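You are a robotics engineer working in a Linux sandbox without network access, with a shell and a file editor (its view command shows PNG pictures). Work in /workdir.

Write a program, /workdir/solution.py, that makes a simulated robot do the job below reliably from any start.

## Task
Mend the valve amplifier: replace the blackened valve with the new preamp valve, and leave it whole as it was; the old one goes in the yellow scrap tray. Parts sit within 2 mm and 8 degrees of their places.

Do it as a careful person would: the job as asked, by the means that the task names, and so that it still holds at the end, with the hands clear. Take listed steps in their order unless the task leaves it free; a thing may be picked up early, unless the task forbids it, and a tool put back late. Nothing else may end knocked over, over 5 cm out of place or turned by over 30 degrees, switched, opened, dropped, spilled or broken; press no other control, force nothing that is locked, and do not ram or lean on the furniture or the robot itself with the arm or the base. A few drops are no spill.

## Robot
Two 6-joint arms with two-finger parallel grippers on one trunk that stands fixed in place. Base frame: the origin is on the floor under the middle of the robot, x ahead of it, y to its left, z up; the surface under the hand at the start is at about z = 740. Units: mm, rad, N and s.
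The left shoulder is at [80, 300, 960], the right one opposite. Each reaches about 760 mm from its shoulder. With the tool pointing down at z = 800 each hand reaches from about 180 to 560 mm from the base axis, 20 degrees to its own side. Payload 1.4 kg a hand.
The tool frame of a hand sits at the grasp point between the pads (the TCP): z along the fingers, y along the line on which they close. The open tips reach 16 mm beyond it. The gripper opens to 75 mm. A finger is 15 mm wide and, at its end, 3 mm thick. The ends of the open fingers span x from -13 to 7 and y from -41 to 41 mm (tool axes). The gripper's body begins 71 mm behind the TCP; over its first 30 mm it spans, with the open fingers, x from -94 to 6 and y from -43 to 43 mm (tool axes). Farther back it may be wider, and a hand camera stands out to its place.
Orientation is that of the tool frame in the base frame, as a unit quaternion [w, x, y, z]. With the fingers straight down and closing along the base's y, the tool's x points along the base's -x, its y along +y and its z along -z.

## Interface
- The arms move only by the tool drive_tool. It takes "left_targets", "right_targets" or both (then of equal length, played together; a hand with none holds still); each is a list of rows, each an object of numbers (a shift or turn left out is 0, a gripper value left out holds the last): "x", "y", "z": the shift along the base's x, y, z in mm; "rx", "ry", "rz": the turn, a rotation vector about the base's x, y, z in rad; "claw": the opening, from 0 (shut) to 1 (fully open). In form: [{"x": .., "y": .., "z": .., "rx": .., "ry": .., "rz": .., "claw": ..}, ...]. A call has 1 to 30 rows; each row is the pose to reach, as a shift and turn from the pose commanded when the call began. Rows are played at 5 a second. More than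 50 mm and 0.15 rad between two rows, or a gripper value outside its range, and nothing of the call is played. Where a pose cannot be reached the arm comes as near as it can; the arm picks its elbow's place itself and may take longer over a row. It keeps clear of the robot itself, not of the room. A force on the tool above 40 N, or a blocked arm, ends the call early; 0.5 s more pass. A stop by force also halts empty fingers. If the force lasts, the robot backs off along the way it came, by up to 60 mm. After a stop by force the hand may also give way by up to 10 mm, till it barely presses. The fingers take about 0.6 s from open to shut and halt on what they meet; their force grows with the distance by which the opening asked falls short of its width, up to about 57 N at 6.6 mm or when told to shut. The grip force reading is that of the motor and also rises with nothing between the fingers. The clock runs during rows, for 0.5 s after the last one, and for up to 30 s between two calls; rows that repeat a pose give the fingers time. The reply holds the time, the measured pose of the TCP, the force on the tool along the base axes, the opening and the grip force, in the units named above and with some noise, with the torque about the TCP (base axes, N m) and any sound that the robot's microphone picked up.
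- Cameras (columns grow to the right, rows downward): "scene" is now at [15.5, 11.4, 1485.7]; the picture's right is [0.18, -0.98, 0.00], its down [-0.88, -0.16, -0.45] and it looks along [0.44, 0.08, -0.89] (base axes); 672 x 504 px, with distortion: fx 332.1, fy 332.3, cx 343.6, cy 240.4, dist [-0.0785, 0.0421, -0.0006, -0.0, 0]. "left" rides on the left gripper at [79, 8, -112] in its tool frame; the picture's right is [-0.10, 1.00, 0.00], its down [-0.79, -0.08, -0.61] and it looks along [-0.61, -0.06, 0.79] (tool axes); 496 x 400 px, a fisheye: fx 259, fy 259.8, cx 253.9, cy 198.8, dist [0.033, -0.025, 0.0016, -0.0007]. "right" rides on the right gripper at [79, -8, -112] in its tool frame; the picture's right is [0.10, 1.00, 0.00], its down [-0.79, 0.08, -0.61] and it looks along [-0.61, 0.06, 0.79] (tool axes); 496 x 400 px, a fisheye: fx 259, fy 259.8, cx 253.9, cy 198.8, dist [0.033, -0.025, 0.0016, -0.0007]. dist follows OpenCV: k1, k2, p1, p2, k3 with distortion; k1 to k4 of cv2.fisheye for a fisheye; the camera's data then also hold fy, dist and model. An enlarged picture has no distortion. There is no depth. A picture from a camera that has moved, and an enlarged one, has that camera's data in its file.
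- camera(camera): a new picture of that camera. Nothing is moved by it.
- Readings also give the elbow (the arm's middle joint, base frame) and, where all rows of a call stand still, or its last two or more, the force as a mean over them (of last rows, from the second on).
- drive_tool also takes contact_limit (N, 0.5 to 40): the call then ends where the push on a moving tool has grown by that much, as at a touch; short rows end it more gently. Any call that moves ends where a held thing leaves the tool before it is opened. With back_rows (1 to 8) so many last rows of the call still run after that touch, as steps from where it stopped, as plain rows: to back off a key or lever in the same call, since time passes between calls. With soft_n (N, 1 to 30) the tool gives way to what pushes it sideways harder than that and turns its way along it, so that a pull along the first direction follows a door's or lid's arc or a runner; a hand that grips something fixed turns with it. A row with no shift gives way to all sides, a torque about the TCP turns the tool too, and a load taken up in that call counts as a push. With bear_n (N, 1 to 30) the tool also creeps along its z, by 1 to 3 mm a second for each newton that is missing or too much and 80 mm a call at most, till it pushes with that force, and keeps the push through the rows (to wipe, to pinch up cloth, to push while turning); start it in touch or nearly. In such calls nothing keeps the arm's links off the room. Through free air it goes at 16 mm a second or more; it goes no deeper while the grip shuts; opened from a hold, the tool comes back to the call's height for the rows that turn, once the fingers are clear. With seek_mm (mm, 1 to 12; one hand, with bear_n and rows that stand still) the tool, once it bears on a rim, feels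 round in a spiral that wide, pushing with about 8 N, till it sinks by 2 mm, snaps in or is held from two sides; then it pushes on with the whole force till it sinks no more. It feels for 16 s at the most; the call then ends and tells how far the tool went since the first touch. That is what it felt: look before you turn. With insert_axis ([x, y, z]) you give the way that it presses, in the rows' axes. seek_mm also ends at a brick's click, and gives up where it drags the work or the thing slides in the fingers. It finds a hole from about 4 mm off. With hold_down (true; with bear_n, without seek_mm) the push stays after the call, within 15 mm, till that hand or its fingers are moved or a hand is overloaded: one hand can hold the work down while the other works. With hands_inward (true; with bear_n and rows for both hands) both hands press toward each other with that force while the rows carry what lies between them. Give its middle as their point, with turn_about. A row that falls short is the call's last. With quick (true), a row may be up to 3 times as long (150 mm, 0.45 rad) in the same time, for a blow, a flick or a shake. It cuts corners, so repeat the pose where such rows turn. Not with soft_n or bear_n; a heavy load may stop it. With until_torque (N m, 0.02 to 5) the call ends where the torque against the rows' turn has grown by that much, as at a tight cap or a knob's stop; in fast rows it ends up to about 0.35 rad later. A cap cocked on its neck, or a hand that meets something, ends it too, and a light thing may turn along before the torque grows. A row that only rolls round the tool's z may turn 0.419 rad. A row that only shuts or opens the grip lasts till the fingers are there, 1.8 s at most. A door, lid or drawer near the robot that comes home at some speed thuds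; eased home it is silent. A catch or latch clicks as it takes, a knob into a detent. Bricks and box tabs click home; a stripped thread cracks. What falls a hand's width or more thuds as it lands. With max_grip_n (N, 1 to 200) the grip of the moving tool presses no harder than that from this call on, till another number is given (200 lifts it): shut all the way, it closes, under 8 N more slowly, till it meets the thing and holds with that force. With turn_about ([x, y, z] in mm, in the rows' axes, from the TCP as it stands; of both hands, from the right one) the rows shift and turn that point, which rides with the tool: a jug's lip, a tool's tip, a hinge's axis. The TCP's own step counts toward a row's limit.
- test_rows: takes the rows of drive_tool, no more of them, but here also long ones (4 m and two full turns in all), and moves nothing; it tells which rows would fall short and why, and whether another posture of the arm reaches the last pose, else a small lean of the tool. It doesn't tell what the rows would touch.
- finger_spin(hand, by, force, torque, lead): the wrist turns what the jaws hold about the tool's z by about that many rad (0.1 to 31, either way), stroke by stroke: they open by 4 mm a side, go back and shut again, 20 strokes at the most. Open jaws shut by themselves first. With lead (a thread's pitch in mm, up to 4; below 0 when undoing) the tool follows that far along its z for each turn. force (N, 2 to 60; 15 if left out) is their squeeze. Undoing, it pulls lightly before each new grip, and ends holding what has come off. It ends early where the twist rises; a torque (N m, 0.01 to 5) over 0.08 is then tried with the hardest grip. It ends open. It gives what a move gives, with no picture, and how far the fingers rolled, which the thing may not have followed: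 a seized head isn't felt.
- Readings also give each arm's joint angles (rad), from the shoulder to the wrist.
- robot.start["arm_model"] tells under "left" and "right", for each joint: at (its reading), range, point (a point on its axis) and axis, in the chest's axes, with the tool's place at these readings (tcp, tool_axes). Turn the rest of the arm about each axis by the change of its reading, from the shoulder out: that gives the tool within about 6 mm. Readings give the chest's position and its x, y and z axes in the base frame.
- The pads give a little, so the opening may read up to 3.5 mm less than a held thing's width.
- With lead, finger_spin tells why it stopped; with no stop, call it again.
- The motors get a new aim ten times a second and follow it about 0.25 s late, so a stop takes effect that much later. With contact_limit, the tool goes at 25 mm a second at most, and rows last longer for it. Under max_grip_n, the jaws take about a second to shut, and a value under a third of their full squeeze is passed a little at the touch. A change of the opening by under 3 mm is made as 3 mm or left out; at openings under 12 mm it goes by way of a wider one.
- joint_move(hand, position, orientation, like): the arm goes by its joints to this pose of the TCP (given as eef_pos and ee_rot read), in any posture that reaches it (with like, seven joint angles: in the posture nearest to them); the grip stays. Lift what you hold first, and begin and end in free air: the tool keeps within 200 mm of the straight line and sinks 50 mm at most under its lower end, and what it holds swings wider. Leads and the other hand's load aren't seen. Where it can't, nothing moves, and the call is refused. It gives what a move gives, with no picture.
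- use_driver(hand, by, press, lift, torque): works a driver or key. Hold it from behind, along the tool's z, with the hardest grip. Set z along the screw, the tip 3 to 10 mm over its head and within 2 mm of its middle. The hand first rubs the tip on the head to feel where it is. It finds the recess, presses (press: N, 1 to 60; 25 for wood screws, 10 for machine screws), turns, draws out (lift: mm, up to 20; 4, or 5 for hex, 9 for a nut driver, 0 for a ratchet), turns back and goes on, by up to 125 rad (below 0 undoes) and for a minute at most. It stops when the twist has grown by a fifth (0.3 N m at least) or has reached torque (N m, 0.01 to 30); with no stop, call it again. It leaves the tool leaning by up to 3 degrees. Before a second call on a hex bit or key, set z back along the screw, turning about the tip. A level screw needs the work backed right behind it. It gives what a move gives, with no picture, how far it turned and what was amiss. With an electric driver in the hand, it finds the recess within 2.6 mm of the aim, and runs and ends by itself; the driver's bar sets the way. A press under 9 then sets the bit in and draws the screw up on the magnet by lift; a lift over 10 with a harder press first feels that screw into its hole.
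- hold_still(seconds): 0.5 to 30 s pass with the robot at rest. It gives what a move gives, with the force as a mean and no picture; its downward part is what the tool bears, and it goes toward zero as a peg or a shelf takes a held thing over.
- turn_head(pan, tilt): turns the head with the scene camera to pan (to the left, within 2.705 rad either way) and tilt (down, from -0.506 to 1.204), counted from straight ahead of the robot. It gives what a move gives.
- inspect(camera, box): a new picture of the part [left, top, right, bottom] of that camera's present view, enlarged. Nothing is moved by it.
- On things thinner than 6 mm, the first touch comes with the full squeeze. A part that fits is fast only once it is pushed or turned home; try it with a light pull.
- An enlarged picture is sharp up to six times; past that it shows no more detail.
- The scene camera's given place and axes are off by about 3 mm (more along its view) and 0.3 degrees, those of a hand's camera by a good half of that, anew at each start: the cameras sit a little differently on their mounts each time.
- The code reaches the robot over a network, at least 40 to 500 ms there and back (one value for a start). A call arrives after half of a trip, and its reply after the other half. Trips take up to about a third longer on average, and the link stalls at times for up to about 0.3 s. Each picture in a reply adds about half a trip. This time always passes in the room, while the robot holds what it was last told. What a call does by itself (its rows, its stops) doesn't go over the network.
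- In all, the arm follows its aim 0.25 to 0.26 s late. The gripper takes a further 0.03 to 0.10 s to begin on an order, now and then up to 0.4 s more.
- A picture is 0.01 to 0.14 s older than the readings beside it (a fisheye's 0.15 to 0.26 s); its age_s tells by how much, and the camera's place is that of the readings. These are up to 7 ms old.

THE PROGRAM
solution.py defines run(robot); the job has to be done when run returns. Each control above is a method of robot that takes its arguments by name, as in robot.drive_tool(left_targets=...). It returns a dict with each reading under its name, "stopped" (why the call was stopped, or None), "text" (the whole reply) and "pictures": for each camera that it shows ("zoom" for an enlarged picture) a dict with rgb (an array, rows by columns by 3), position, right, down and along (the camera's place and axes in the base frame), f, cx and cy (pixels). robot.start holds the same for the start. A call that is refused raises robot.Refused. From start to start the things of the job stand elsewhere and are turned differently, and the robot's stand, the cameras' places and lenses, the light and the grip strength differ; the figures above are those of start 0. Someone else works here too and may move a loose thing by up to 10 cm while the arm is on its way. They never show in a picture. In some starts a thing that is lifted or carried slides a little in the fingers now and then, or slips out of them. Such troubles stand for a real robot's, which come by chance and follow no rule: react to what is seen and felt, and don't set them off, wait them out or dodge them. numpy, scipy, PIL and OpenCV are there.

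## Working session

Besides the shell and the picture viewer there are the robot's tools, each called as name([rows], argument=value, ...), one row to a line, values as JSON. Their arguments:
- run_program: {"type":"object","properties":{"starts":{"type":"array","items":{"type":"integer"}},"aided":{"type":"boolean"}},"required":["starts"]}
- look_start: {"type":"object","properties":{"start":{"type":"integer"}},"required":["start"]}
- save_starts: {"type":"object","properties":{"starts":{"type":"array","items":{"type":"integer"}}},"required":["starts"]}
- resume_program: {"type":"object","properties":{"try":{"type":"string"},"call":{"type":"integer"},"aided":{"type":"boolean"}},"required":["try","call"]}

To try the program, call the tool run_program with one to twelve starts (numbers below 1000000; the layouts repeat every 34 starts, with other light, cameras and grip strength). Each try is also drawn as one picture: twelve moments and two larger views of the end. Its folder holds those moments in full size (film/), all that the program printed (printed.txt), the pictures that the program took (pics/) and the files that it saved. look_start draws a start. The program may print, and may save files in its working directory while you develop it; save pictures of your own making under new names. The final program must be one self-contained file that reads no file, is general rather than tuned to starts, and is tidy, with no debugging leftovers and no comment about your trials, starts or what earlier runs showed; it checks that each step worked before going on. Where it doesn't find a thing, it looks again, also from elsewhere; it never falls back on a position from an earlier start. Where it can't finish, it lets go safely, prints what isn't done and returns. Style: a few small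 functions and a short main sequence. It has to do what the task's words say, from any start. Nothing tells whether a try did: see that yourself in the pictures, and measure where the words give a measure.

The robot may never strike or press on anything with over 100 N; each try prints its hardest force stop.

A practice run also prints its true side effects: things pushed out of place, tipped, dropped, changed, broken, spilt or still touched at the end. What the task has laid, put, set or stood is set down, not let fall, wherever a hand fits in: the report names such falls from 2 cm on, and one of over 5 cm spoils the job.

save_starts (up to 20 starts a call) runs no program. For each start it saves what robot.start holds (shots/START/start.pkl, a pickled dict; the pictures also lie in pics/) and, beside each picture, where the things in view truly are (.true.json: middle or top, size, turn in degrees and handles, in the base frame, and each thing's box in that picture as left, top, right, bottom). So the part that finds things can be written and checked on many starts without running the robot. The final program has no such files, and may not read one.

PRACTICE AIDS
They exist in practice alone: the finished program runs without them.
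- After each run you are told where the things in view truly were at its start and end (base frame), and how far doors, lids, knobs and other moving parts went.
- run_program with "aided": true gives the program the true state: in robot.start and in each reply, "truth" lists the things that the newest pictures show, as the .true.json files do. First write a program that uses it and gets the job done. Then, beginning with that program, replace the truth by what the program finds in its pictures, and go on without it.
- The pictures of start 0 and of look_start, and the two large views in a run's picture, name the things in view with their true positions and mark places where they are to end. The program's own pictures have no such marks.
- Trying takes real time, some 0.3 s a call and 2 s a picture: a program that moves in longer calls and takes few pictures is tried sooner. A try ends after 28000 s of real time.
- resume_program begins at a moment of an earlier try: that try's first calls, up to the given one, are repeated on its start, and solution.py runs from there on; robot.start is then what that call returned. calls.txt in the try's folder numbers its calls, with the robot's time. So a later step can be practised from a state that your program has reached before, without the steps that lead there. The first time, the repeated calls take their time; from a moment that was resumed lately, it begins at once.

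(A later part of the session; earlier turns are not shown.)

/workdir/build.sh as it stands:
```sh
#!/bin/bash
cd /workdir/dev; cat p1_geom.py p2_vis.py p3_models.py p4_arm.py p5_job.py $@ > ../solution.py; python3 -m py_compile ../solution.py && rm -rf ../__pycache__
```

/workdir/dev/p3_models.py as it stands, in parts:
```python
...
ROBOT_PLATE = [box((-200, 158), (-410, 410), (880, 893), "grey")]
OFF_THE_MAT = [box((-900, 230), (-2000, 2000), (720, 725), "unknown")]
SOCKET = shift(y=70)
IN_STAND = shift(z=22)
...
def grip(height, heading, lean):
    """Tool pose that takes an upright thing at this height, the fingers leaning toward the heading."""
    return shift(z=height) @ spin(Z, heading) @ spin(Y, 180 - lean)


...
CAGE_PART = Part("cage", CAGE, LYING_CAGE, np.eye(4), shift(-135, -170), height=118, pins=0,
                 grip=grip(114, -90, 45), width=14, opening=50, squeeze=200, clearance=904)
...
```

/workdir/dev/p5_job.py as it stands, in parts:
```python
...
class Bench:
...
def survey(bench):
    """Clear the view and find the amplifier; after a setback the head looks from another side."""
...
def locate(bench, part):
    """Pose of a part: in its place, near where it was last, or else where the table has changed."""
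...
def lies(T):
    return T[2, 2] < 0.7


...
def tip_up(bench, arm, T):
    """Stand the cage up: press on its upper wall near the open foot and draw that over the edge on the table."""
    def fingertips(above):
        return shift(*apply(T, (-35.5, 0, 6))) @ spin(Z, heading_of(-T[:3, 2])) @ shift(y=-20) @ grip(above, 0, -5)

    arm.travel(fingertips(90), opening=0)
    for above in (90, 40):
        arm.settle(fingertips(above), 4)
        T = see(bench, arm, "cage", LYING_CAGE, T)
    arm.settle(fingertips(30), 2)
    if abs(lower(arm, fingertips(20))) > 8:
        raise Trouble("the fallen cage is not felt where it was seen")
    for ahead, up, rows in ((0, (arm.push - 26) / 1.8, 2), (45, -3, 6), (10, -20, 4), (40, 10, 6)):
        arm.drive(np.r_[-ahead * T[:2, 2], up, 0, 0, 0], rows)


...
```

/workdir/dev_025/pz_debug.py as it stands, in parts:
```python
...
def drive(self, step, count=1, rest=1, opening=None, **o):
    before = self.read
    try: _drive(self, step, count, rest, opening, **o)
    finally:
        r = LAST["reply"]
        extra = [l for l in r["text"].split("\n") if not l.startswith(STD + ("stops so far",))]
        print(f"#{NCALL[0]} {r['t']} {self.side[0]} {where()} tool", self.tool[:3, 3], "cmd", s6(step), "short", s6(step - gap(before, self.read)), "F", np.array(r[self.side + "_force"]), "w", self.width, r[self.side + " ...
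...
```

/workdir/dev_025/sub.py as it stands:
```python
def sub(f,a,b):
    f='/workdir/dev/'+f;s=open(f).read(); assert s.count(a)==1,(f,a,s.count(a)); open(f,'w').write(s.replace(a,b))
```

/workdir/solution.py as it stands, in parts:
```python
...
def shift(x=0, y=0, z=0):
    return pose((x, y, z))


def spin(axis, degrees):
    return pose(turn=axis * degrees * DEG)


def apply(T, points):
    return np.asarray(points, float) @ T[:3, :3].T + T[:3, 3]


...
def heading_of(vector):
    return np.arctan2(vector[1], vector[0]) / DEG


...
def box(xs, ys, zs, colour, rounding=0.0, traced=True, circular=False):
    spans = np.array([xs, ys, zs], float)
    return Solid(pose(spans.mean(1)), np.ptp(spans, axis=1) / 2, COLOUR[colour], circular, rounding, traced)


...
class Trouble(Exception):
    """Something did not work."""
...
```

```bash
cd /workdir && for f in dev/pz_debug.py dev/t_tip.py dev/t_topple.py dev/t_bench.py /tmp/tip.sh sm.sh lg.sh; do echo "=== $f"; cat $f; done; ls runs | tail -20
```

```text
=== dev/pz_debug.py


# ---- development logging
import pickle, sys, time, copy, base64, zlib
np.set_printoptions(precision=1, suppress=True, linewidth=200)
STD = ("t:", "left_", "right_", "chest", "head pan", "left joints allow", "right joints allow")
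NCALL = [0]; LAST = {}
def s6(g): return np.r_[g[:3], g[3:] / DEG]
def p6(T): return np.r_[T[:3, 3], Rotation.from_matrix(T[:3, :3]).as_rotvec() / DEG]
def callers(depth):
    f = sys._getframe(depth); names = []
    while f and f.f_code.co_name not in ("run", "complete"):
        names.append(f.f_code.co_name); f = f.f_back
    return names
def where():
    return "<".join([n for n in callers(3) if n not in ("<genexpr>", "<lambda>", "drive2", "_survey")][:5])
_drive = Arm.drive
def drive(self, step, count=1, rest=1, opening=None, **o):
    before = self.read
    try: _drive(self, step, count, rest, opening, **o)
    finally:
        r = LAST["reply"]
        extra = [l for l in r["text"].split("\n") if not l.startswith(STD + ("stops so far",))]
        print(f"#{NCALL[0]} {r['t']} {self.side[0]} {where()} tool", self.tool[:3, 3], "cmd", s6(step), "short", s6(step - gap(before, self.read)), "F", np.array(r[self.side + "_force"]), "w", self.width, r[self.side + "_grip_force"], *extra, *(["STOPPED", r["stopped"]] if r["stopped"] else []))
Arm.drive = drive
_fit, _best, _find = fit, best, find
NF = [0]; ARGS = {}
def log_fit(r, w):
    if id(r) not in ARGS: return
    _, view, model, guess, spread, around, pivot, spacing = ARGS[id(r)]
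    NF[0] += 1
    print(f"   fit{NF[0]} {w} pose", p6(r.pose), "d", s6(gap(guess, r.pose)), f"share {r.share:.2f} n {r.count}")
    if not hasattr(view, "tag"):
        view.tag = NF[0]
        cv2.imwrite(f"view{view.tag}.png", np.clip(view.rgb[..., ::-1] * 0.75, 0, 255).astype(np.uint8))
    d = {k: v for k, v in view.__dict__.items() if k not in ("rgb",)}
    with open("fits.pkl", "ab") as f:
        pickle.dump((NF[0], w, d, [tuple(s) for s in model], guess, spread, pivot, [tuple(s) for s in around], spacing, tuple(r)), f)
def fit(view, model, guess, spread, around=(), pivot=None, spacing=4.0):
    r = _fit(view, model, guess, spread, around, pivot, spacing)
    ARGS[id(r)] = (r, view, model, guess, spread, around, pivot, spacing)
    while len(ARGS) > 600: ARGS.pop(next(iter(ARGS)))
    if callers(2)[0] not in ("<genexpr>", "find"): log_fit(r, where())
    return r
def best(fits):
    r = _best(fits); c = callers(2)
    if c[0] != "find" or c[2] != "<genexpr>": log_fit(r, "best<" + where())
    return r
def find(*a, **k): return _find(*a, **k)
class Counting:
    def __init__(s, robot): s.r = robot; s.start = robot.start; s.Refused = robot.Refused
    def __getattr__(s, k):
        f = getattr(s.r, k)
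        def g(**kw):
            NCALL[0] += 1
            r = LAST["reply"] = f(**kw)
            if "truth" in r and r.get("pictures"):
                now = {t['name']: f"{t['name'].replace('valve','').split()[0]} {[int(v) for v in t['centre']]} {t['yaw']+90:.0f} {t['tilt']}" for t in r["truth"] if "centre" in t}
                new = [v for n, v in now.items() if SEEN.get(n) != v]; SEEN.update(now)
                if new: print("      truth", "; ".join(new))
            if k != "drive_tool" and "heard" in r["text"]: print("      HEARD", [l for l in r["text"].split("\n") if "heard" in l])
            return r
        return g
SEEN = {}
def dump(bench):
    def enc(v):
        if isinstance(v, Part): return ("Part", v.name)
        if isinstance(v, View): return ("View", dict(v.__dict__, rgb=cv2.imencode(".jpg", np.clip(v.rgb * .75, 0, 255).astype(np.uint8))[1] if v is bench.before else None))
        if isinstance(v, set): return {enc(x) for x in v}
        if isinstance(v, dict): return {enc(k): enc(x) for k, x in v.items()}
        return v
    return base64.b64encode(zlib.compress(pickle.dumps([enc({k: v for k, v in o.__dict__.items() if k not in ("robot", "left", "right")}) for o in (bench, bench.left, bench.right)]))).decode()
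def undump(robot, text):
    def dec(v):
        if isinstance(v, tuple) and len(v) == 2 and isinstance(v[0], str):
            if v[0] == "Part": return next(p for p in globals().values() if isinstance(p, Part) and p.name == v[1])
            if v[0] == "View":
                w = View.__new__(View); w.__dict__.update(v[1]); w.__dict__.pop("tag", None)
                if w.rgb is not None: w.rgb = cv2.imdecode(w.rgb, 1).astype(np.float32) / .75
                return w
        if isinstance(v, set): return {dec(x) for x in v}
        if isinstance(v, dict): return {dec(k): dec(x) for k, x in v.items()}
        return v
    objs = [Bench.__new__(Bench), Arm.__new__(Arm), Arm.__new__(Arm)]
    for o, d in zip(objs, pickle.loads(zlib.decompress(base64.b64decode(text)))):
        o.__dict__.update(dec(d)); o.robot = robot
    objs[0].left, objs[0].right = objs[1:]
    objs[1].places = objs[2].places = objs[0].places
    return objs[0]
RESUME = None; STEP = [-1]
_complete, _survey = complete, survey
def complete(bench, *a):
    STEP[0] += 1
    print("=====", f"step{STEP[0]}", "after call", NCALL[0], f"cpu {time.process_time():.0f}")
    return _complete(bench, *a)
def survey(bench):
    print(f"--- survey step{STEP[0]} after call {NCALL[0]}")
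    with open("states.txt", "a") as o: o.write(f"{STEP[0]} {NCALL[0]} {dump(bench)}\n")
    _survey(bench)
_run = run
def run(robot):
    global JOB, Bench
    robot = Counting(robot)
    if RESUME:
        STEP[0], NCALL[0] = RESUME[0] - 1, RESUME[1]
        bench = undump(robot, RESUME[2]); Bench = lambda robot: bench
        JOB = JOB[RESUME[0]:]
        if "EXPERIMENT" in globals(): return EXPERIMENT(bench)
    _run(robot)
    print("t", LAST["reply"].get("t"), f"cpu {time.process_time():.0f}")
    print(' ' * 3000)
=== dev/t_tip.py

_d3 = Arm.drive
def d3(self, *a, **k):
    _d3(self, *a, **k)
    if self.side == "right" and "tip_up" in callers(1)[:3] and "lower" not in callers(1) and self.tool[2, 3] < 835:
        self.robot.camera(camera="scene")
Arm.drive = d3
=== dev/t_topple.py

# ---- practice only: topple the cage as a fall did, to rehearse the recovery
JOB = [JOB[0][:3] + (lambda bench, part, T: part not in bench.fitted,), JOB[5]]
CAGE_PART.aside = shift(-109, -170)
_let_go = let_go
def let_go(arm):
    if STEP[0] == 0:
        ease_off(arm)
        edge, start = apply(arm.load, (-35.5, 0, 0)), arm.tool
        arm.part = None
        for turn in (14, 28, 42):
            arm.move(moved(start, np.r_[0, 0, 2, 0, -turn * DEG, 0], edge), 8)
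        arm.set_opening(60)
        arm.move(arm.tool @ shift(z=-50), 10)
        arm.dropped = False
        return
    _let_go(arm)
=== dev/t_bench.py

SETS = dict(
 A=(6, 22, [(100, -30, 10, {})]),
 C=(6, 18, [(100, 0, 24, dict(bear_n=14))]),
 D=(6, 26, [(100, -22, 4, {})]),
 E=(6, 22, [(100, -35, 4, {})]),
 F=(6, 26, [(45, -3, 6, {}), (55, -28, 3, {})]),
 G=(2, 22, [(100, -35, 6, {})]),
)
def tip_test(bench, arm, T, key):
    d, P, strokes = SETS[key]
    def fingertips(above):
        return shift(*apply(T, (-35.5, 0, d))) @ spin(Z, heading_of(-T[:3, 2])) @ shift(y=-20) @ grip(above, 0, -5)
    arm.travel(fingertips(50), opening=0)
    arm.settle(fingertips(50), 4)
    T = see(bench, arm, "cage", LYING_CAGE, T)
    arm.settle(fingertips(30), 2)
    lower(arm, fingertips(20))
    arm.drive(np.r_[0, 0, (arm.push - P) / 1.8, 0, 0, 0], 2)
    for ahead, up, rows, o in strokes:
        arm.drive(np.r_[-ahead * T[:2, 2], up, 0, 0, 0], rows, **o)
def run(robot):
    robot = Counting(robot); bench = Bench(robot); STEP[0] = 0
    keys = list(SETS); k = int(robot.start["pictures"]["scene"]["rgb"].sum()) % len(keys)
    done = 0
    for _ in range(40):
        try:
            _survey(bench); T, bench.before = locate(bench, CAGE_PART), bench.wide
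            if done and last: print("RESULT", last, "FAIL" if lies(T) else "OK", T[:3, 3]); last = None
            if done >= ROUNDS * len(keys): break
            if lies(T):
                last = keys[(k + done) % len(keys)]; done += 1
                print("TRY", last); tip_test(bench, bench.right, T, last)
            else:
                fetch(bench, bench.left, CAGE_PART, T, CAGE_PART.grip)
                spot = bench.table @ CAGE_PART.aside
                if done == 0: carry(bench, bench.left, spot, (70,))
                set_down(bench, bench.left, spot)
        except Trouble as t: print("Setback", t)
ROUNDS = 1
=== /tmp/tip.sh
cd /workdir; ./sm.sh $1; for d in runs/$1_*; do echo $d; grep -B3 "===== step1" $d/printed.txt | cut -c1-200;  ./lg.sh $(basename $d) 1 | grep -E "d3<tip_up|truth cage|Setback|mended|Not done" | cut -c1-120 | head -${2:-22}; done
=== sm.sh
#!/bin/bash
# sm.sh run-number: one line a try
for d in /workdir/runs/$1_*; do echo "$(basename $d): $(grep -E "Setback|Not done|=====|mended|Traceback|Could not|^t " $d/printed.txt | sed -E 's/===== step([0-9]) after call ([0-9]+).*/[\1@\2]/; s/Setback: the //; s/stopped: stopped in row [0-9]+ \([a-z ]+\): //; s/; the commanded.*//; s/\(the readings.*//' | tr '\n' ' ')"; done
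=== lg.sh
#!/bin/bash
# lg.sh run from-step to-step : compact log
f=/workdir/runs/$(ls /workdir/runs | grep "^$1" | head -n 1)/printed.txt
awk -v a="===== step$2" -v b="===== step$3" 'index($0,a)==1{p=1} (length(b)>10 && index($0,b)==1){p=0} p' $f | sed -E 's/ stops so far.*//; s/^(#[0-9]+) [0-9.]+ /\1 /; s/\[ +/[/g; s/ +/ /g; s/(cmd \[[^ ]+ [^ ]+ [^ ]+) [^]]*\]/\1]/; s/(short \[[^ ]+ [^ ]+ [^ ]+) [^]]*\]/\1]/; s/ pose / /; s/ tool / /'
029_start109
029_start110
029_start111
029_start116
029_start117
030_start106
030_start109
030_start110
030_start111
031_start106
031_start109
031_start110
031_start111
032_start106
032_start109
032_start111
033_start106
033_start109
033_start111
033_start116
```

```bash
cd /workdir && python3 - <<'EOF'
exec(open('dev/sub.py').read())
sub('p5_job.py', '''    def fingertips(above):
        return shift(*apply(T, (-35.5, 0, 6))) @ spin(Z, heading_of(-T[:3, 2])) @ shift(y=-20) @ grip(above, 0, -5)
''', '''    def fingertips(above):
        spot = apply(T, (-35.5, 0, (4, 7, 11)[bench.setbacks % 3]))
        return shift(*spot) @ spin(Z, heading_of(-T[:3, 2])) @ shift(y=-20) @ grip(above, 0, -5)
''')
sub('p5_job.py', '''((0, (arm.push - 26) / 1.8, 2), (45, -3, 6), (10, -20, 4), (40, 10, 6)):
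        arm.drive(np.r_[-ahead * T[:2, 2], up, 0, 0, 0], rows)
''', '''((0, (arm.push - 26) / 1.8, 2), (45, -3, 6), (55, -28, 3)):
        arm.drive(np.r_[-ahead * T[:2, 2], up, 0, 0, 0], rows)
    survey(bench)
    if lies(locate(bench, CAGE_PART)):
        raise Trouble("the fallen cage has not come up")
''')
sub('p3_models.py', '''OFF_THE_MAT = [box((-900, 230), (-2000, 2000), (720, 725), "unknown")]
''', '''OFF_THE_MAT = [box((-900, 230), (-2000, 2000), (720, 725), "unknown")]    # its colour is taken from the picture
''')
EOF
./build.sh pz_debug.py t_topple.py && grep -n "def survey" solution.py
```

```text
600:def survey(bench):
1093:def survey(bench):
```

run_program(starts=[116,111,109,106,110,117], aided=true)

```text
start 116: the program ran to its end; ended at 378 s after 172 calls; force stops 0; side effects: none; picture: runs/034_start116/film.png
truly, at the start (base frame, mm): valve cage middle [427.0, 30.0, 861.0], turned -90.0 degrees; preamp valve middle [477.0, 279.0, 784.0], turned -87.0 degrees; power valve middle [427.0, 30.0, 833.0], turned -90.0 degrees; rectifier valve middle [427.0, -40.0, 829.0], turned -90.0 degrees; shield can middle [427.0, 100.0, 835.0], turned -90.0 degrees; yellow scrap tray top [488.0, -266.0, 744.0], turned -91.0 degrees; valve stand middle [477.0, 279.0, 752.0], turned -87.0 degrees; yellow scrap tray middle [488.0, -266.0, 755.0], turned -91.0 degrees; valve amplifier middle [450.0, 30.0, 800.0], turned -90.0 degrees; leaflet middle [740.0, 5.0, 873.0], turned -74.0 degrees
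truly, at the end (base frame, mm): valve cage middle [427.0, 29.0, 861.0], turned -90.0 degrees; preamp valve middle [477.0, 279.0, 784.0], turned -87.0 degrees; power valve middle [427.0, 30.0, 833.0], turned -90.0 degrees; rectifier valve middle [427.0, -40.0, 829.0], turned -90.0 degrees; shield can middle [427.0, 100.0, 835.0], turned -90.0 degrees; yellow scrap tray top [488.0, -266.0, 744.0], turned -91.0 degrees; valve stand middle [477.0, 279.0, 752.0], turned -87.0 degrees; yellow scrap tray middle [488.0, -266.0, 755.0], turned -91.0 degrees

start 111: the program ran to its end; ended at 267 s after 132 calls; force stops 0; side effects: none; picture: runs/034_start111/film.png
truly, at the start (base frame, mm): valve cage middle [427.0, -20.0, 861.0], turned -90.0 degrees; preamp valve middle [480.0, 210.0, 784.0], turned -90.0 degrees; power valve middle [427.0, -20.0, 833.0], turned -90.0 degrees; rectifier valve middle [427.0, -90.0, 829.0], turned -90.0 degrees; shield can middle [427.0, 50.0, 835.0], turned -90.0 degrees; yellow scrap tray top [484.0, -270.0, 744.0], turned -75.0 degrees; yellow scrap tray middle [484.0, -270.0, 755.0], turned -75.0 degrees; valve stand middle [480.0, 210.0, 752.0], turned -90.0 degrees; valve amplifier middle [450.0, -20.0, 800.0], turned -90.0 degrees; leaflet middle [736.0, -40.0, 873.0], turned -78.0 degrees
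truly, at the end (base frame, mm): valve cage middle [427.0, -20.0, 861.0], turned -90.0 degrees; preamp valve middle [480.0, 210.0, 784.0], turned -90.0 degrees; power valve middle [427.0, -20.0, 833.0], turned -90.0 degrees; rectifier valve middle [427.0, -90.0, 829.0], turned -90.0 degrees; shield can middle [427.0, 50.0, 835.0], turned -90.0 degrees; yellow scrap tray top [484.0, -270.0, 744.0], turned -75.0 degrees; yellow scrap tray middle [484.0, -270.0, 755.0], turned -75.0 degrees; valve stand middle [480.0, 210.0, 752.0], turned -90.0 degrees

start 109: the program ran to its end; ended at 219 s after 110 calls; force stops 0; side effects: none; picture: runs/034_start109/film.png
truly, at the start (base frame, mm): valve cage middle [427.0, 80.0, 861.0], turned -90.0 degrees; preamp valve middle [480.0, 310.0, 784.0], turned -90.0 degrees; power valve middle [427.0, 80.0, 833.0], turned -90.0 degrees; rectifier valve middle [427.0, 10.0, 829.0], turned -90.0 degrees; shield can middle [427.0, 150.0, 835.0], turned -90.0 degrees; yellow scrap tray top [511.0, -185.0, 744.0], turned -92.0 degrees; valve stand middle [480.0, 310.0, 752.0], turned -90.0 degrees; yellow scrap tray middle [511.0, -185.0, 755.0], turned -92.0 degrees; valve amplifier middle [450.0, 80.0, 800.0], turned -90.0 degrees; leaflet middle [717.0, 93.0, 873.0], turned -96.0 degrees
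truly, at the end (base frame, mm): valve cage middle [427.0, 80.0, 861.0], turned -90.0 degrees; preamp valve middle [480.0, 310.0, 784.0], turned -90.0 degrees; power valve middle [427.0, 80.0, 833.0], turned -90.0 degrees; rectifier valve middle [427.0, 10.0, 829.0], turned -90.0 degrees; shield can middle [427.0, 150.0, 835.0], turned -90.0 degrees; yellow scrap tray top [511.0, -185.0, 744.0], turned -92.0 degrees; valve stand middle [480.0, 310.0, 752.0], turned -90.0 degrees; yellow scrap tray middle [511.0, -185.0, 755.0], turned -92.0 degrees

start 106: the program ran to its end; ended at 255 s after 126 calls; force stops 0; side effects: none; picture: runs/034_start106/film.png
truly, at the start (base frame, mm): valve cage middle [477.0, 80.0, 861.0], turned -90.0 degrees; preamp valve middle [529.0, 319.0, 784.0], turned -86.0 degrees; power valve middle [477.0, 80.0, 833.0], turned -90.0 degrees; rectifier valve middle [477.0, 10.0, 829.0], turned -90.0 degrees; shield can middle [477.0, 150.0, 835.0], turned -90.0 degrees; yellow scrap tray top [540.0, -190.0, 744.0], turned -90.0 degrees; valve stand middle [529.0, 319.0, 752.0], turned -86.0 degrees; yellow scrap tray middle [540.0, -190.0, 755.0], turned -90.0 degrees; valve amplifier middle [500.0, 80.0, 800.0], turned -90.0 degrees; leaflet middle [759.0, -25.0, 873.0], turned -76.0 degrees
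truly, at the end (base frame, mm): valve cage middle [477.0, 80.0, 861.0], turned -90.0 degrees; preamp valve middle [529.0, 319.0, 784.0], turned -86.0 degrees; power valve middle [477.0, 80.0, 833.0], turned -90.0 degrees; rectifier valve middle [477.0, 10.0, 829.0], turned -90.0 degrees; shield can middle [477.0, 150.0, 835.0], turned -90.0 degrees; yellow scrap tray top [540.0, -190.0, 744.0], turned -90.0 degrees; valve stand middle [529.0, 319.0, 752.0], turned -86.0 degrees; yellow scrap tray middle [540.0, -190.0, 755.0], turned -90.0 degrees

start 110: the program ran to its end; ended at 378 s after 113 calls; force stops 0; side effects: va cage is still touched; picture: runs/034_start110/film.png
truly, at the start (base frame, mm): valve cage middle [377.0, 30.0, 861.0], turned -90.0 degrees; preamp valve middle [425.0, 276.0, 784.0], turned -96.0 degrees; power valve middle [377.0, 30.0, 833.0], turned -90.0 degrees; shield can middle [377.0, 100.0, 835.0], turned -90.0 degrees; yellow scrap tray top [442.0, -253.0, 744.0], turned -93.0 degrees; valve stand middle [425.0, 276.0, 752.0], turned -96.0 degrees; yellow scrap tray middle [442.0, -253.0, 755.0], turned -93.0 degrees; valve amplifier middle [400.0, 30.0, 800.0], turned -90.0 degrees; leaflet middle [667.0, 29.0, 873.0], turned -80.0 degrees
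truly, at the end (base frame, mm): valve cage middle [211.0, -140.0, 805.0], turned -90.0 degrees; preamp valve middle [425.0, 276.0, 784.0], turned -96.0 degrees; power valve middle [377.0, 30.0, 833.0], turned -90.0 degrees; rectifier valve middle [377.0, -40.0, 829.0], turned -90.0 degrees; shield can middle [377.0, 100.0, 835.0], turned -90.0 degrees; blackened valve middle [377.0, 100.0, 824.0], turned -90.0 degrees; yellow scrap tray top [442.0, -253.0, 744.0], turned -93.0 degrees; valve stand middle [425.0, 276.0, 752.0], turned -96.0 degrees; yellow scrap tray middle [442.0, -253.0, 755.0], turned -93.0 degrees

start 117: the program ran to its end; ended at 532 s after 191 calls; force stops 2, the hardest at 40 N; side effects: none; picture: runs/034_start117/film.png
truly, at the start (base frame, mm): valve cage middle [377.0, 130.0, 861.0], turned -90.0 degrees; preamp valve middle [423.0, 379.0, 784.0], turned -102.0 degrees; power valve middle [377.0, 130.0, 833.0], turned -90.0 degrees; rectifier valve middle [377.0, 60.0, 829.0], turned -90.0 degrees; shield can middle [377.0, 200.0, 835.0], turned -90.0 degrees; yellow scrap tray top [467.0, -150.0, 744.0], turned -115.0 degrees; valve stand middle [423.0, 379.0, 752.0], turned -102.0 degrees; valve amplifier middle [400.0, 130.0, 800.0], turned -90.0 degrees; yellow scrap tray middle [467.0, -150.0, 755.0], turned -115.0 degrees; leaflet middle [674.0, 203.0, 873.0], turned -84.0 degrees
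truly, at the end (base frame, mm): valve cage middle [303.0, -71.0, 776.0], turned -52.0 degrees; preamp valve middle [423.0, 379.0, 784.0], turned -102.0 degrees; power valve middle [377.0, 130.0, 833.0], turned -90.0 degrees; rectifier valve middle [378.0, 60.0, 829.0], turned -90.0 degrees; shield can middle [377.0, 200.0, 835.0], turned -90.0 degrees; blackened valve middle [377.0, 200.0, 824.0], turned -90.0 degrees; yellow scrap tray top [468.0, -151.0, 744.0], turned -116.0 degrees; valve stand middle [423.0, 379.0, 752.0], turned -102.0 degrees; valve amplifier middle [400.0, 130.0, 800.0], turned -90.0 degrees; yellow scrap tray middle [468.0, -151.0, 755.0], turned -116.0 degrees
```

```bash
cd /workdir && ./sm.sh 034; ./lg.sh 034_start117 1 | grep -E "truth|Setback|survey|tip_up" | cut -c1-190 | head -90
```

```text
034_start106: [0@0] [1@53] The amplifier is mended. t None cpu 78 
034_start109: [0@0] [1@47] The amplifier is mended. t None cpu 76 
034_start110: [0@0] [1@53] cage is not to be seen where it was looked for. cage is not to be seen where it was looked for. cage is not to be seen where it was looked for. cage is not to be seen where it was looked for. cage is not to be seen where it was looked for. cage is not to be seen where it was looked for. Not done: put the cage back on. t 378.0 cpu 190 
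034_start111: [0@0] [1@58] The amplifier is mended. t None cpu 75 
034_start116: [0@0] [1@51] fallen cage has not come up. fallen cage has not come up. The amplifier is mended. t None cpu 164 
034_start117: [0@0] [1@50] fallen cage has not come up. fallen cage has not come up. right arm was the force on the tool passed its limit at 40 N  fallen cage has not come up. fallen cage has not come up. right arm was the force on the tool passed its limit at 40 N  Not done: put the cage back on. t 532.1 cpu 206 
--- survey step1 after call 50
 fit14 survey<survey [374.9 124.7 800.5 0. 0. 0.1] d [-0. 0. 0. 0. 0. 0.] share 0.79 n 377
#55 r move<travel<tip_up [278.2 -69.1 948.5] cmd [7.5 351.2 -53.7] short [-1.6 -0.5 1.5] F [-3.5 -2.6 -0.1] w 0.0 39.6
#56 r move<travel<tip_up [274.6 -70.1 902.2] cmd [-1.6 -0.5 -49.] short [2. 0.5 -2.7] F [-1. -0.9 1.5] w 0.0 40.3
 fit16 anchor<see<tip_up [376.6 138.8 811.7 3. 0.4 0.1] d [1.7 14.1 11.2 3. 0.4 -0. ] share 0.81 n 313
 fit17 best<see<tip_up [279.1 -49.5 773.6 126.6 1.1 -125.5] d [-0.9 0. -0.4 -0.7 -0.5 -0.2] share 0.85 n 414
#58 r move<settle<tip_up [275.1 -69.1 848.7] cmd [3.1 10.1 -51.9] short [0.2 0. 0.4] F [-1.6 -1.1 0.8] w 0.0 39.8
 fit18 anchor<see<tip_up [374.2 126.6 801.3 0.1 -0.5 0.3] d [-0.7 1.9 0.8 0.1 -0.5 0.2] share 0.78 n 277
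 fit19 best<see<tip_up [278.7 -49.4 774.5 126.8 1.3 -125.5] d [-0.4 0.1 0.9 0.2 -0.2 -0. ] share 0.82 n 376
#60 r move<settle<tip_up [275.2 -68.4 840.1] cmd [-0.8 1.5 -9.2] short [-0.3 -0.7 -0.1] F [-0.3 -0.4 2.2] w 0.0 39.9
#61 r lower<tip_up [274.8 -68.3 837. ] cmd [-0.1 -0.3 -3.] short [0.3 -0.4 0.1] F [-0.3 -0.8 1.7] w 0.0 39.9
#62 r lower<tip_up [275.4 -69.1 834.4] cmd [0. -0.3 -3.] short [-0.6 0.5 -0.4] F [-0.4 -0.9 1.3] w 0.0 39.8
#63 r lower<tip_up [275. -67.7 830.8] cmd [-0.2 -0. -3.] short [0.2 -1.4 0.6] F [0.2 0. 1.8] w 0.0 39.3
#64 r lower<tip_up [274.8 -67.9 829.2] cmd [-0. -0.6 -3.] short [0.2 -0.4 -1.4] F [0.7 -0.9 4.2] w 0.0 39.5
#65 r lower<tip_up [274.6 -68.4 828.4] cmd [0. -0.5 -3.] short [0.2 0. -2.2] F [3. 1.5 12.7] w 0.0 40.0
#66 r tip_up [273.8 -69.2 826.4] cmd [-0. -0. -7.4] short [0.8 0.8 -5.4] F [3. -1.4 24.6] w 0.0 40.1
#67 r tip_up [298.3 -70.8 824.6] cmd [45. 1.3 -3.] short [20.5 2.9 -1.2] F [-3.6 -1.8 12.4] w 0.0 40.1
#68 r tip_up [376.7 -64.1 785.4] cmd [55. 1.6 -28.] short [-23.4 -5.1 11.2] F [-4.4 -1.8 0.6] w 0.0 40.0
--- survey step1 after call 68
#69 r move<rise<travel<park<survey [375. -65.5 948.2] cmd [0. 0. 164.6] short [1.7 1.4 1.8] F [-4.2 -3. -2.1] w 0.0 40.2
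#70 r move<travel<park<survey<survey [269.4 -422.8 1000.6] cmd [-105. -354.5 51.8] short [0.6 2.8 -0.6] F [0.8 -1. 0.7] w 0.0 39.9
 truth cage [238, -50, 776] 8 90
 fit20 survey<survey<tip_up [375. 124.7 800.5 0. 0. 0.2] d [0.1 -0. 0. 0. 0. 0. ] share 0.77 n 370
 fit21 best<look_for<locate<tip_up [295.2 -47.1 774. 123.2 8.6 -123.2] d [0.3 -1.3 0. 0. 0. -2.2] share 0.82 n 321
Setback: the fallen cage has not come up.
--- survey step1 after call 74
 fit22 best<find<find<survey<survey [375.9 125.3 802.2 0. 0. 0.2] d [-4.1 -24.7 0.2 0. 0. 18.2] share 0.81 n 357
 fit23 survey<survey [376.1 124.5 801. 0. 0. 0.2] d [0.2 -0.8 -1.2 0. 0. 0. ] share 0.76 n 365
#79 r move<travel<tip_up [294.1 -68.8 950.6] cmd [22.5 354.7 -50.6] short [-2.2 0.7 -0.6] F [-4.7 -2.9 -0.9] w 0.0 40.1
#80 r move<travel<tip_up [291.3 -67.7 901.6] cmd [-2.2 0.7 -50.6] short [0.6 -0.4 -1.6] F [-0.7 -1. 1.2] w 0.0 39.8
 fit25 anchor<see<tip_up [373.5 124.5 799.9 -0.3 0.4 0.2] d [-2.6 -0. -1.1 -0.3 0.4 -0. ] share 0.88 n 279
 fit26 best<see<tip_up [296. -47.6 773.5 123.3 8.1 -122.5] d [-0.1 -0.3 -1.1 -0.5 -0.4 0.1] share 0.87 n 398
#82 r move<settle<tip_up [292.7 -67.8 849.9] cmd [-1.7 0.1 -52.2] short [-1.1 -0.4 -1.] F [-0.3 -1.1 1.5] w 0.0 40.5
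 fit27 anchor<see<tip_up [375.8 125.6 801. 0.1 -0.5 0.2] d [-0.2 1.1 -0. 0.1 -0.5 0. ] share 0.68 n 240
 fit28 best<see<tip_up [295.2 -47.8 774.6 123.3 8.2 -122.5] d [-0.7 -0.1 1.2 0.1 0. -0. ] share 0.71 n 346
#84 r move<settle<tip_up [289. -68.7 838.7] cmd [-2.3 0.4 -10.9] short [1.9 0.4 1.4] F [0.3 0. 1.9] w 0.0 40.2
#85 r move<settle<tip_up [289.5 -67.4 838.7] cmd [1.9 0.4 1.4] short [1.4 -0.9 1.4] F [1.9 0.8 0.2] w 0.0 40.2
#86 r move<settle<tip_up [292.5 -66.6 840.1] cmd [1.4 -0.9 1.4] short [-1.6 -1.7 -0.] F [-2.5 -1.9 0.4] w 0.0 40.0
#87 r move<settle<tip_up [291.4 -67. 840.1] cmd [-1.6 -1.7 -0.] short [-0.5 -1.3 -0.] F [1.3 0.3 0.5] w 0.0 39.8
#88 r lower<tip_up [290.6 -68.3 838.9] cmd [-0.2 -0.5 -3.] short [0.6 0.8 -1.8] F [0.1 -0.4 0.3] w 0.0 40.0
#89 r lower<tip_up [289.6 -69.5 835.1] cmd [0.1 -0. -3.] short [1.1 1.2 0.8] F [0.4 0.3 0.8] w 0.0 39.7
#90 r lower<tip_up [290.3 -69. 832.5] cmd [0.5 0.5 -3.] short [-0.2 -0. -0.4] F [-1.1 -0.1 1.6] w 0.0 40.1
#91 r lower<tip_up [291.4 -67.8 830.3] cmd [0.2 0.3 -3.] short [-0.9 -0.9 -0.8] F [0.2 -0.1 2.7] w 0.0 40.4
#92 r lower<tip_up [291.3 -67.7 829.9] cmd [-0.2 -0.2 -3.] short [-0.1 -0.3 -2.6] F [4.2 2.5 9.1] w 0.0 39.9
#93 r tip_up [288.9 -68.8 826.8] cmd [-0. -0. -9.4] short [2.4 1.1 -6.3] F [4.2 -0.5 23.4] w 0.0 39.7
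#94 r tip_up [311.4 -68.2 826.1] cmd [44.6 6.3 -3.] short [22.1 5.7 -2.3] F [-5.9 -2.4 12. ] w 0.0 40.1
#95 r tip_up [390.6 -54.2 786.6] cmd [54.5 7.7 -28.] short [-24.7 -6.3 11.5] F [-5.5 -3.6 0.7] w 0.0 39.8
--- survey step1 after call 95
#96 r move<rise<travel<park<survey [392.1 -54.6 947.4] cmd [0. 0. 163.4] short [-1.5 0.4 2.6] F [3.2 0.9 1.3] w 0.0 39.5
#97 r move<travel<park<survey<survey [268.1 -422.4 1001.7] cmd [-122.1 -365.4 52.6] short [1.9 2.4 -1.7] F [0.5 -0.7 0.3] w 0.0 39.8
 truth cage [254, -51, 776] 11 90
 fit29 best<find<find<survey<survey<tip_up [375.9 125.3 802.3 0. 0. 0.2] d [0.9 -14.7 0.3 0. 0. 12.2] share 0.81 n 350
 fit30 survey<survey<tip_up [376.1 124.5 801.1 0. 0. 0.2] d [0.2 -0.8 -1.2 0. 0. -0. ] share 0.79 n 378
 fit31 best<look_for<locate<tip_up [312. -44.9 774.6 121.6 11.5 -121.6] d [-0.2 -4.1 0. -0. 0. -9.3] share 0.81 n 319
Setback: the fallen cage has not come up.
--- survey step1 after call 101
 fit32 best<find<find<survey<survey [374.2 125.6 801.7 0. 0. 0.3] d [-0.8 0.6 -0.3 0. 0. 0.3] share 0.82 n 353
 fit33 survey<survey [374. 125.3 800.2 0. 0. 0.2] d [-0.2 -0.3 -1.5 0. 0. -0.1] share 0.76 n 365
#106 r move<travel<tip_up [305.2 -64.3 946.2] cmd [34.8 356.7 -51.7] short [-2.3 -1.4 3.8] F [-3.6 -2.8 -1.3] w 0.0 40.0
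#107 r move<travel<tip_up [301.1 -66.6 903.8] cmd [-2.3 -1.4 -47.] short [1.8 0.9 -4.6] F [0.5 -1.3 1.2] w 0.0 40.5
#108 r move<settle<tip_up [302.2 -65.1 899.1] cmd [1.8 0.9 -4.6] short [0.7 -0.6 0.1] F [-0.8 -0.3 1.4] w 0.0 40.0
 fit35 anchor<see<tip_up [377. 122.6 801.3 -0.1 0.3 0. ] d [3. -2.7 1. -0.1 0.3 -0.1] share 0.86 n 262
 fit36 best<see<tip_up [309.8 -44.2 772.7 121.6 10.9 -121.2] d [-0.2 -0.3 -1. -0.5 -0.2 0. ] share 0.76 n 421
#110 r move<settle<tip_up [302.1 -64.6 849.2] cmd [3.5 -2.8 -49.] short [0.5 -1.1 -1.1] F [-0.6 -0.4 0.9] w 0.0 39.8
 fit37 anchor<see<tip_up [374.7 125.3 799.8 0.1 0. 0.1] d [0.7 -0. -0.4 0.1 0. -0.1] share 0.81 n 240
 fit38 best<see<tip_up [309.3 -44.3 773.1 121.7 10.9 -120.8] d [-0.4 -0.1 0.5 -0.1 -0.2 0.1] share 0.71 n 348
#112 r move<settle<tip_up [302.6 -64.9 838.6] cmd [0.4 -1.1 -11.4] short [-0.5 -0.8 -0.1] F [-0.7 -0.3 1.2] w 0.0 40.1
#113 r lower<tip_up [301.9 -65.2 834.8] cmd [-0.2 -0.3 -3.] short [0.5 -0. 0.8] F [0.2 0. 0.9] w 0.0 40.0
#114 r lower<tip_up [302.5 -65.7 831.7] cmd [0.1 -0.2 -3.] short [-0.5 0.3 0.1] F [-0.5 1. 1.5] w 0.0 39.8
#115 r lower<tip_up [302.8 -66.3 828.8] cmd [-0.2 0. -3.] short [-0.5 0.6 -0.1] F [-1.2 -0.1 0.7] w 0.0 39.7
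#116 r lower<tip_up [302.4 -65.8 828.4] cmd [-0.3 0.3 -3.] short [0.1 -0.2 -2.6] F [2.4 1.4 8. ] w 0.0 39.6
#117 r tip_up [300.4 -66.5 825.5] cmd [-0. -0. -10.] short [2. 0.7 -7.1] F [4.2 0.5 22.7] w 0.0 39.4
#118 r tip_up [322.1 -64.4 825. ] cmd [44.2 8.5 -3.] short [22.5 6.4 -2.5] F [-4.8 -2.5 14.4] w 0.0 39.5
#119 r tip_up [358.9 -58.6 809.7] cmd [54. 10.4 -28.] short [17.2 4.6 -12.7] F [4.5 1.7 -1.5] w 0.0 0.1 stopped in row 4 (right hand): the force on the tool passed its limit at 40 N (the rea
Setback: the right arm was stopped: stopped in row 4 (right hand): the force on the passed its limit at 40 N (the readings are from after the stop); the commanded is now the measured one.
--- survey step1 after call 119
#120 r move<rise<travel<park<survey [357.9 -60. 936.5] cmd [0. 0. 140.3] short [1. 1.4 13.5] F [1.2 1.1 -2.1] w 0.0 0.1 right hand out of reach, approached as far as the arm can: row 12 (row
#121 r move<travel<park<survey<survey [264. -420.7 1003.2] cmd [-87.9 -360. 63.5] short [6. 0.7 -3.2] F [-1.4 0.7 -2.5] w 0.0 0.0
 truth cage [268, -51, 776] 12 90
 fit39 best<find<find<survey<survey [374.9 125.2 802.2 0. 0. 0.2] d [-0.1 -9.8 0.2 0. 0. 6.2] share 0.75 n 322
 fit40 survey<survey [375. 124.7 800.6 0. 0. 0.2] d [0.1 -0.5 -1.6 0. 0. -0.1] share 0.70 n 336
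#126 r move<travel<tip_up [329.1 -62.8 949.7] cmd [61.3 357. -53.2] short [-3.8 -0.9 0.3] F [-3.5 -2.3 -0.9] w 0.0 0.2
#127 r move<travel<tip_up [323.3 -65.9 903.3] cmd [-3.8 -0.9 -50.2] short [2. 2.2 -3.8] F [-1.4 -0.4 1. ] w 0.0 0.0
#128 r move<settle<tip_up [325.8 -63.9 897.7] cmd [2. 2.2 -3.8] short [-0.5 0.2 1.8] F [1.4 2.8 0.8] w 0.0 0.1
 fit42 anchor<see<tip_up [375.3 123.9 800. -0.1 -0.6 0. ] d [0.3 -0.8 -0.5 -0.1 -0.6 -0.1] share 0.79 n 241
 fit43 best<see<tip_up [324.5 -43.7 773.8 120.5 12.2 -120.8] d [-0.6 -0.4 -0.2 -0.5 0.1 0.1] share 0.80 n 379
#130 r move<settle<tip_up [324.5 -62. 851.3] cmd [-2.2 -0.4 -49.1] short [0.3 -1.7 -1.9] F [1. 0.4 1.6] w 0.0 0.1
 fit44 anchor<see<tip_up [373.3 127.5 800.6 0.2 0.2 0.6] d [-1.8 2.8 0. 0.2 0.2 0.4] share 0.72 n 220
 fit45 best<see<tip_up [324. -43.8 774.5 121.2 12. -120.2] d [-0.5 -0.1 0.6 0. -0.6 -0.1] share 0.71 n 338
#132 r move<settle<tip_up [323.6 -63.8 839.7] cmd [-0.7 0.3 -11.9] short [0.3 -0.1 0.3] F [0.1 -1.1 1.5] w 0.0 0.0
```

View /workdir/runs/034_start110/film.png

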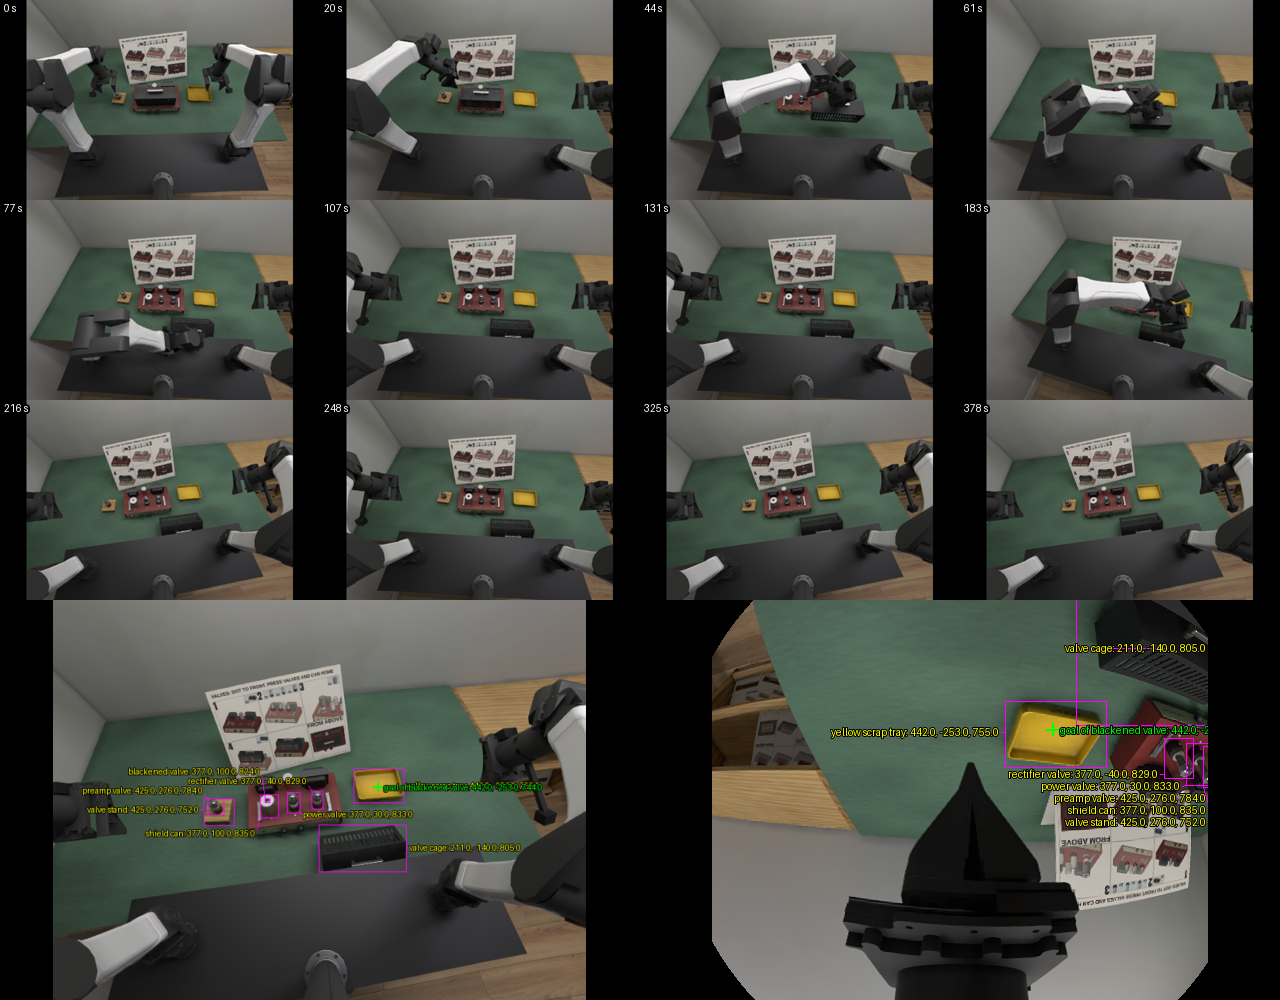

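```bash
cd /workdir && ./build.sh pz_debug.py
```

```text
(no output)
```

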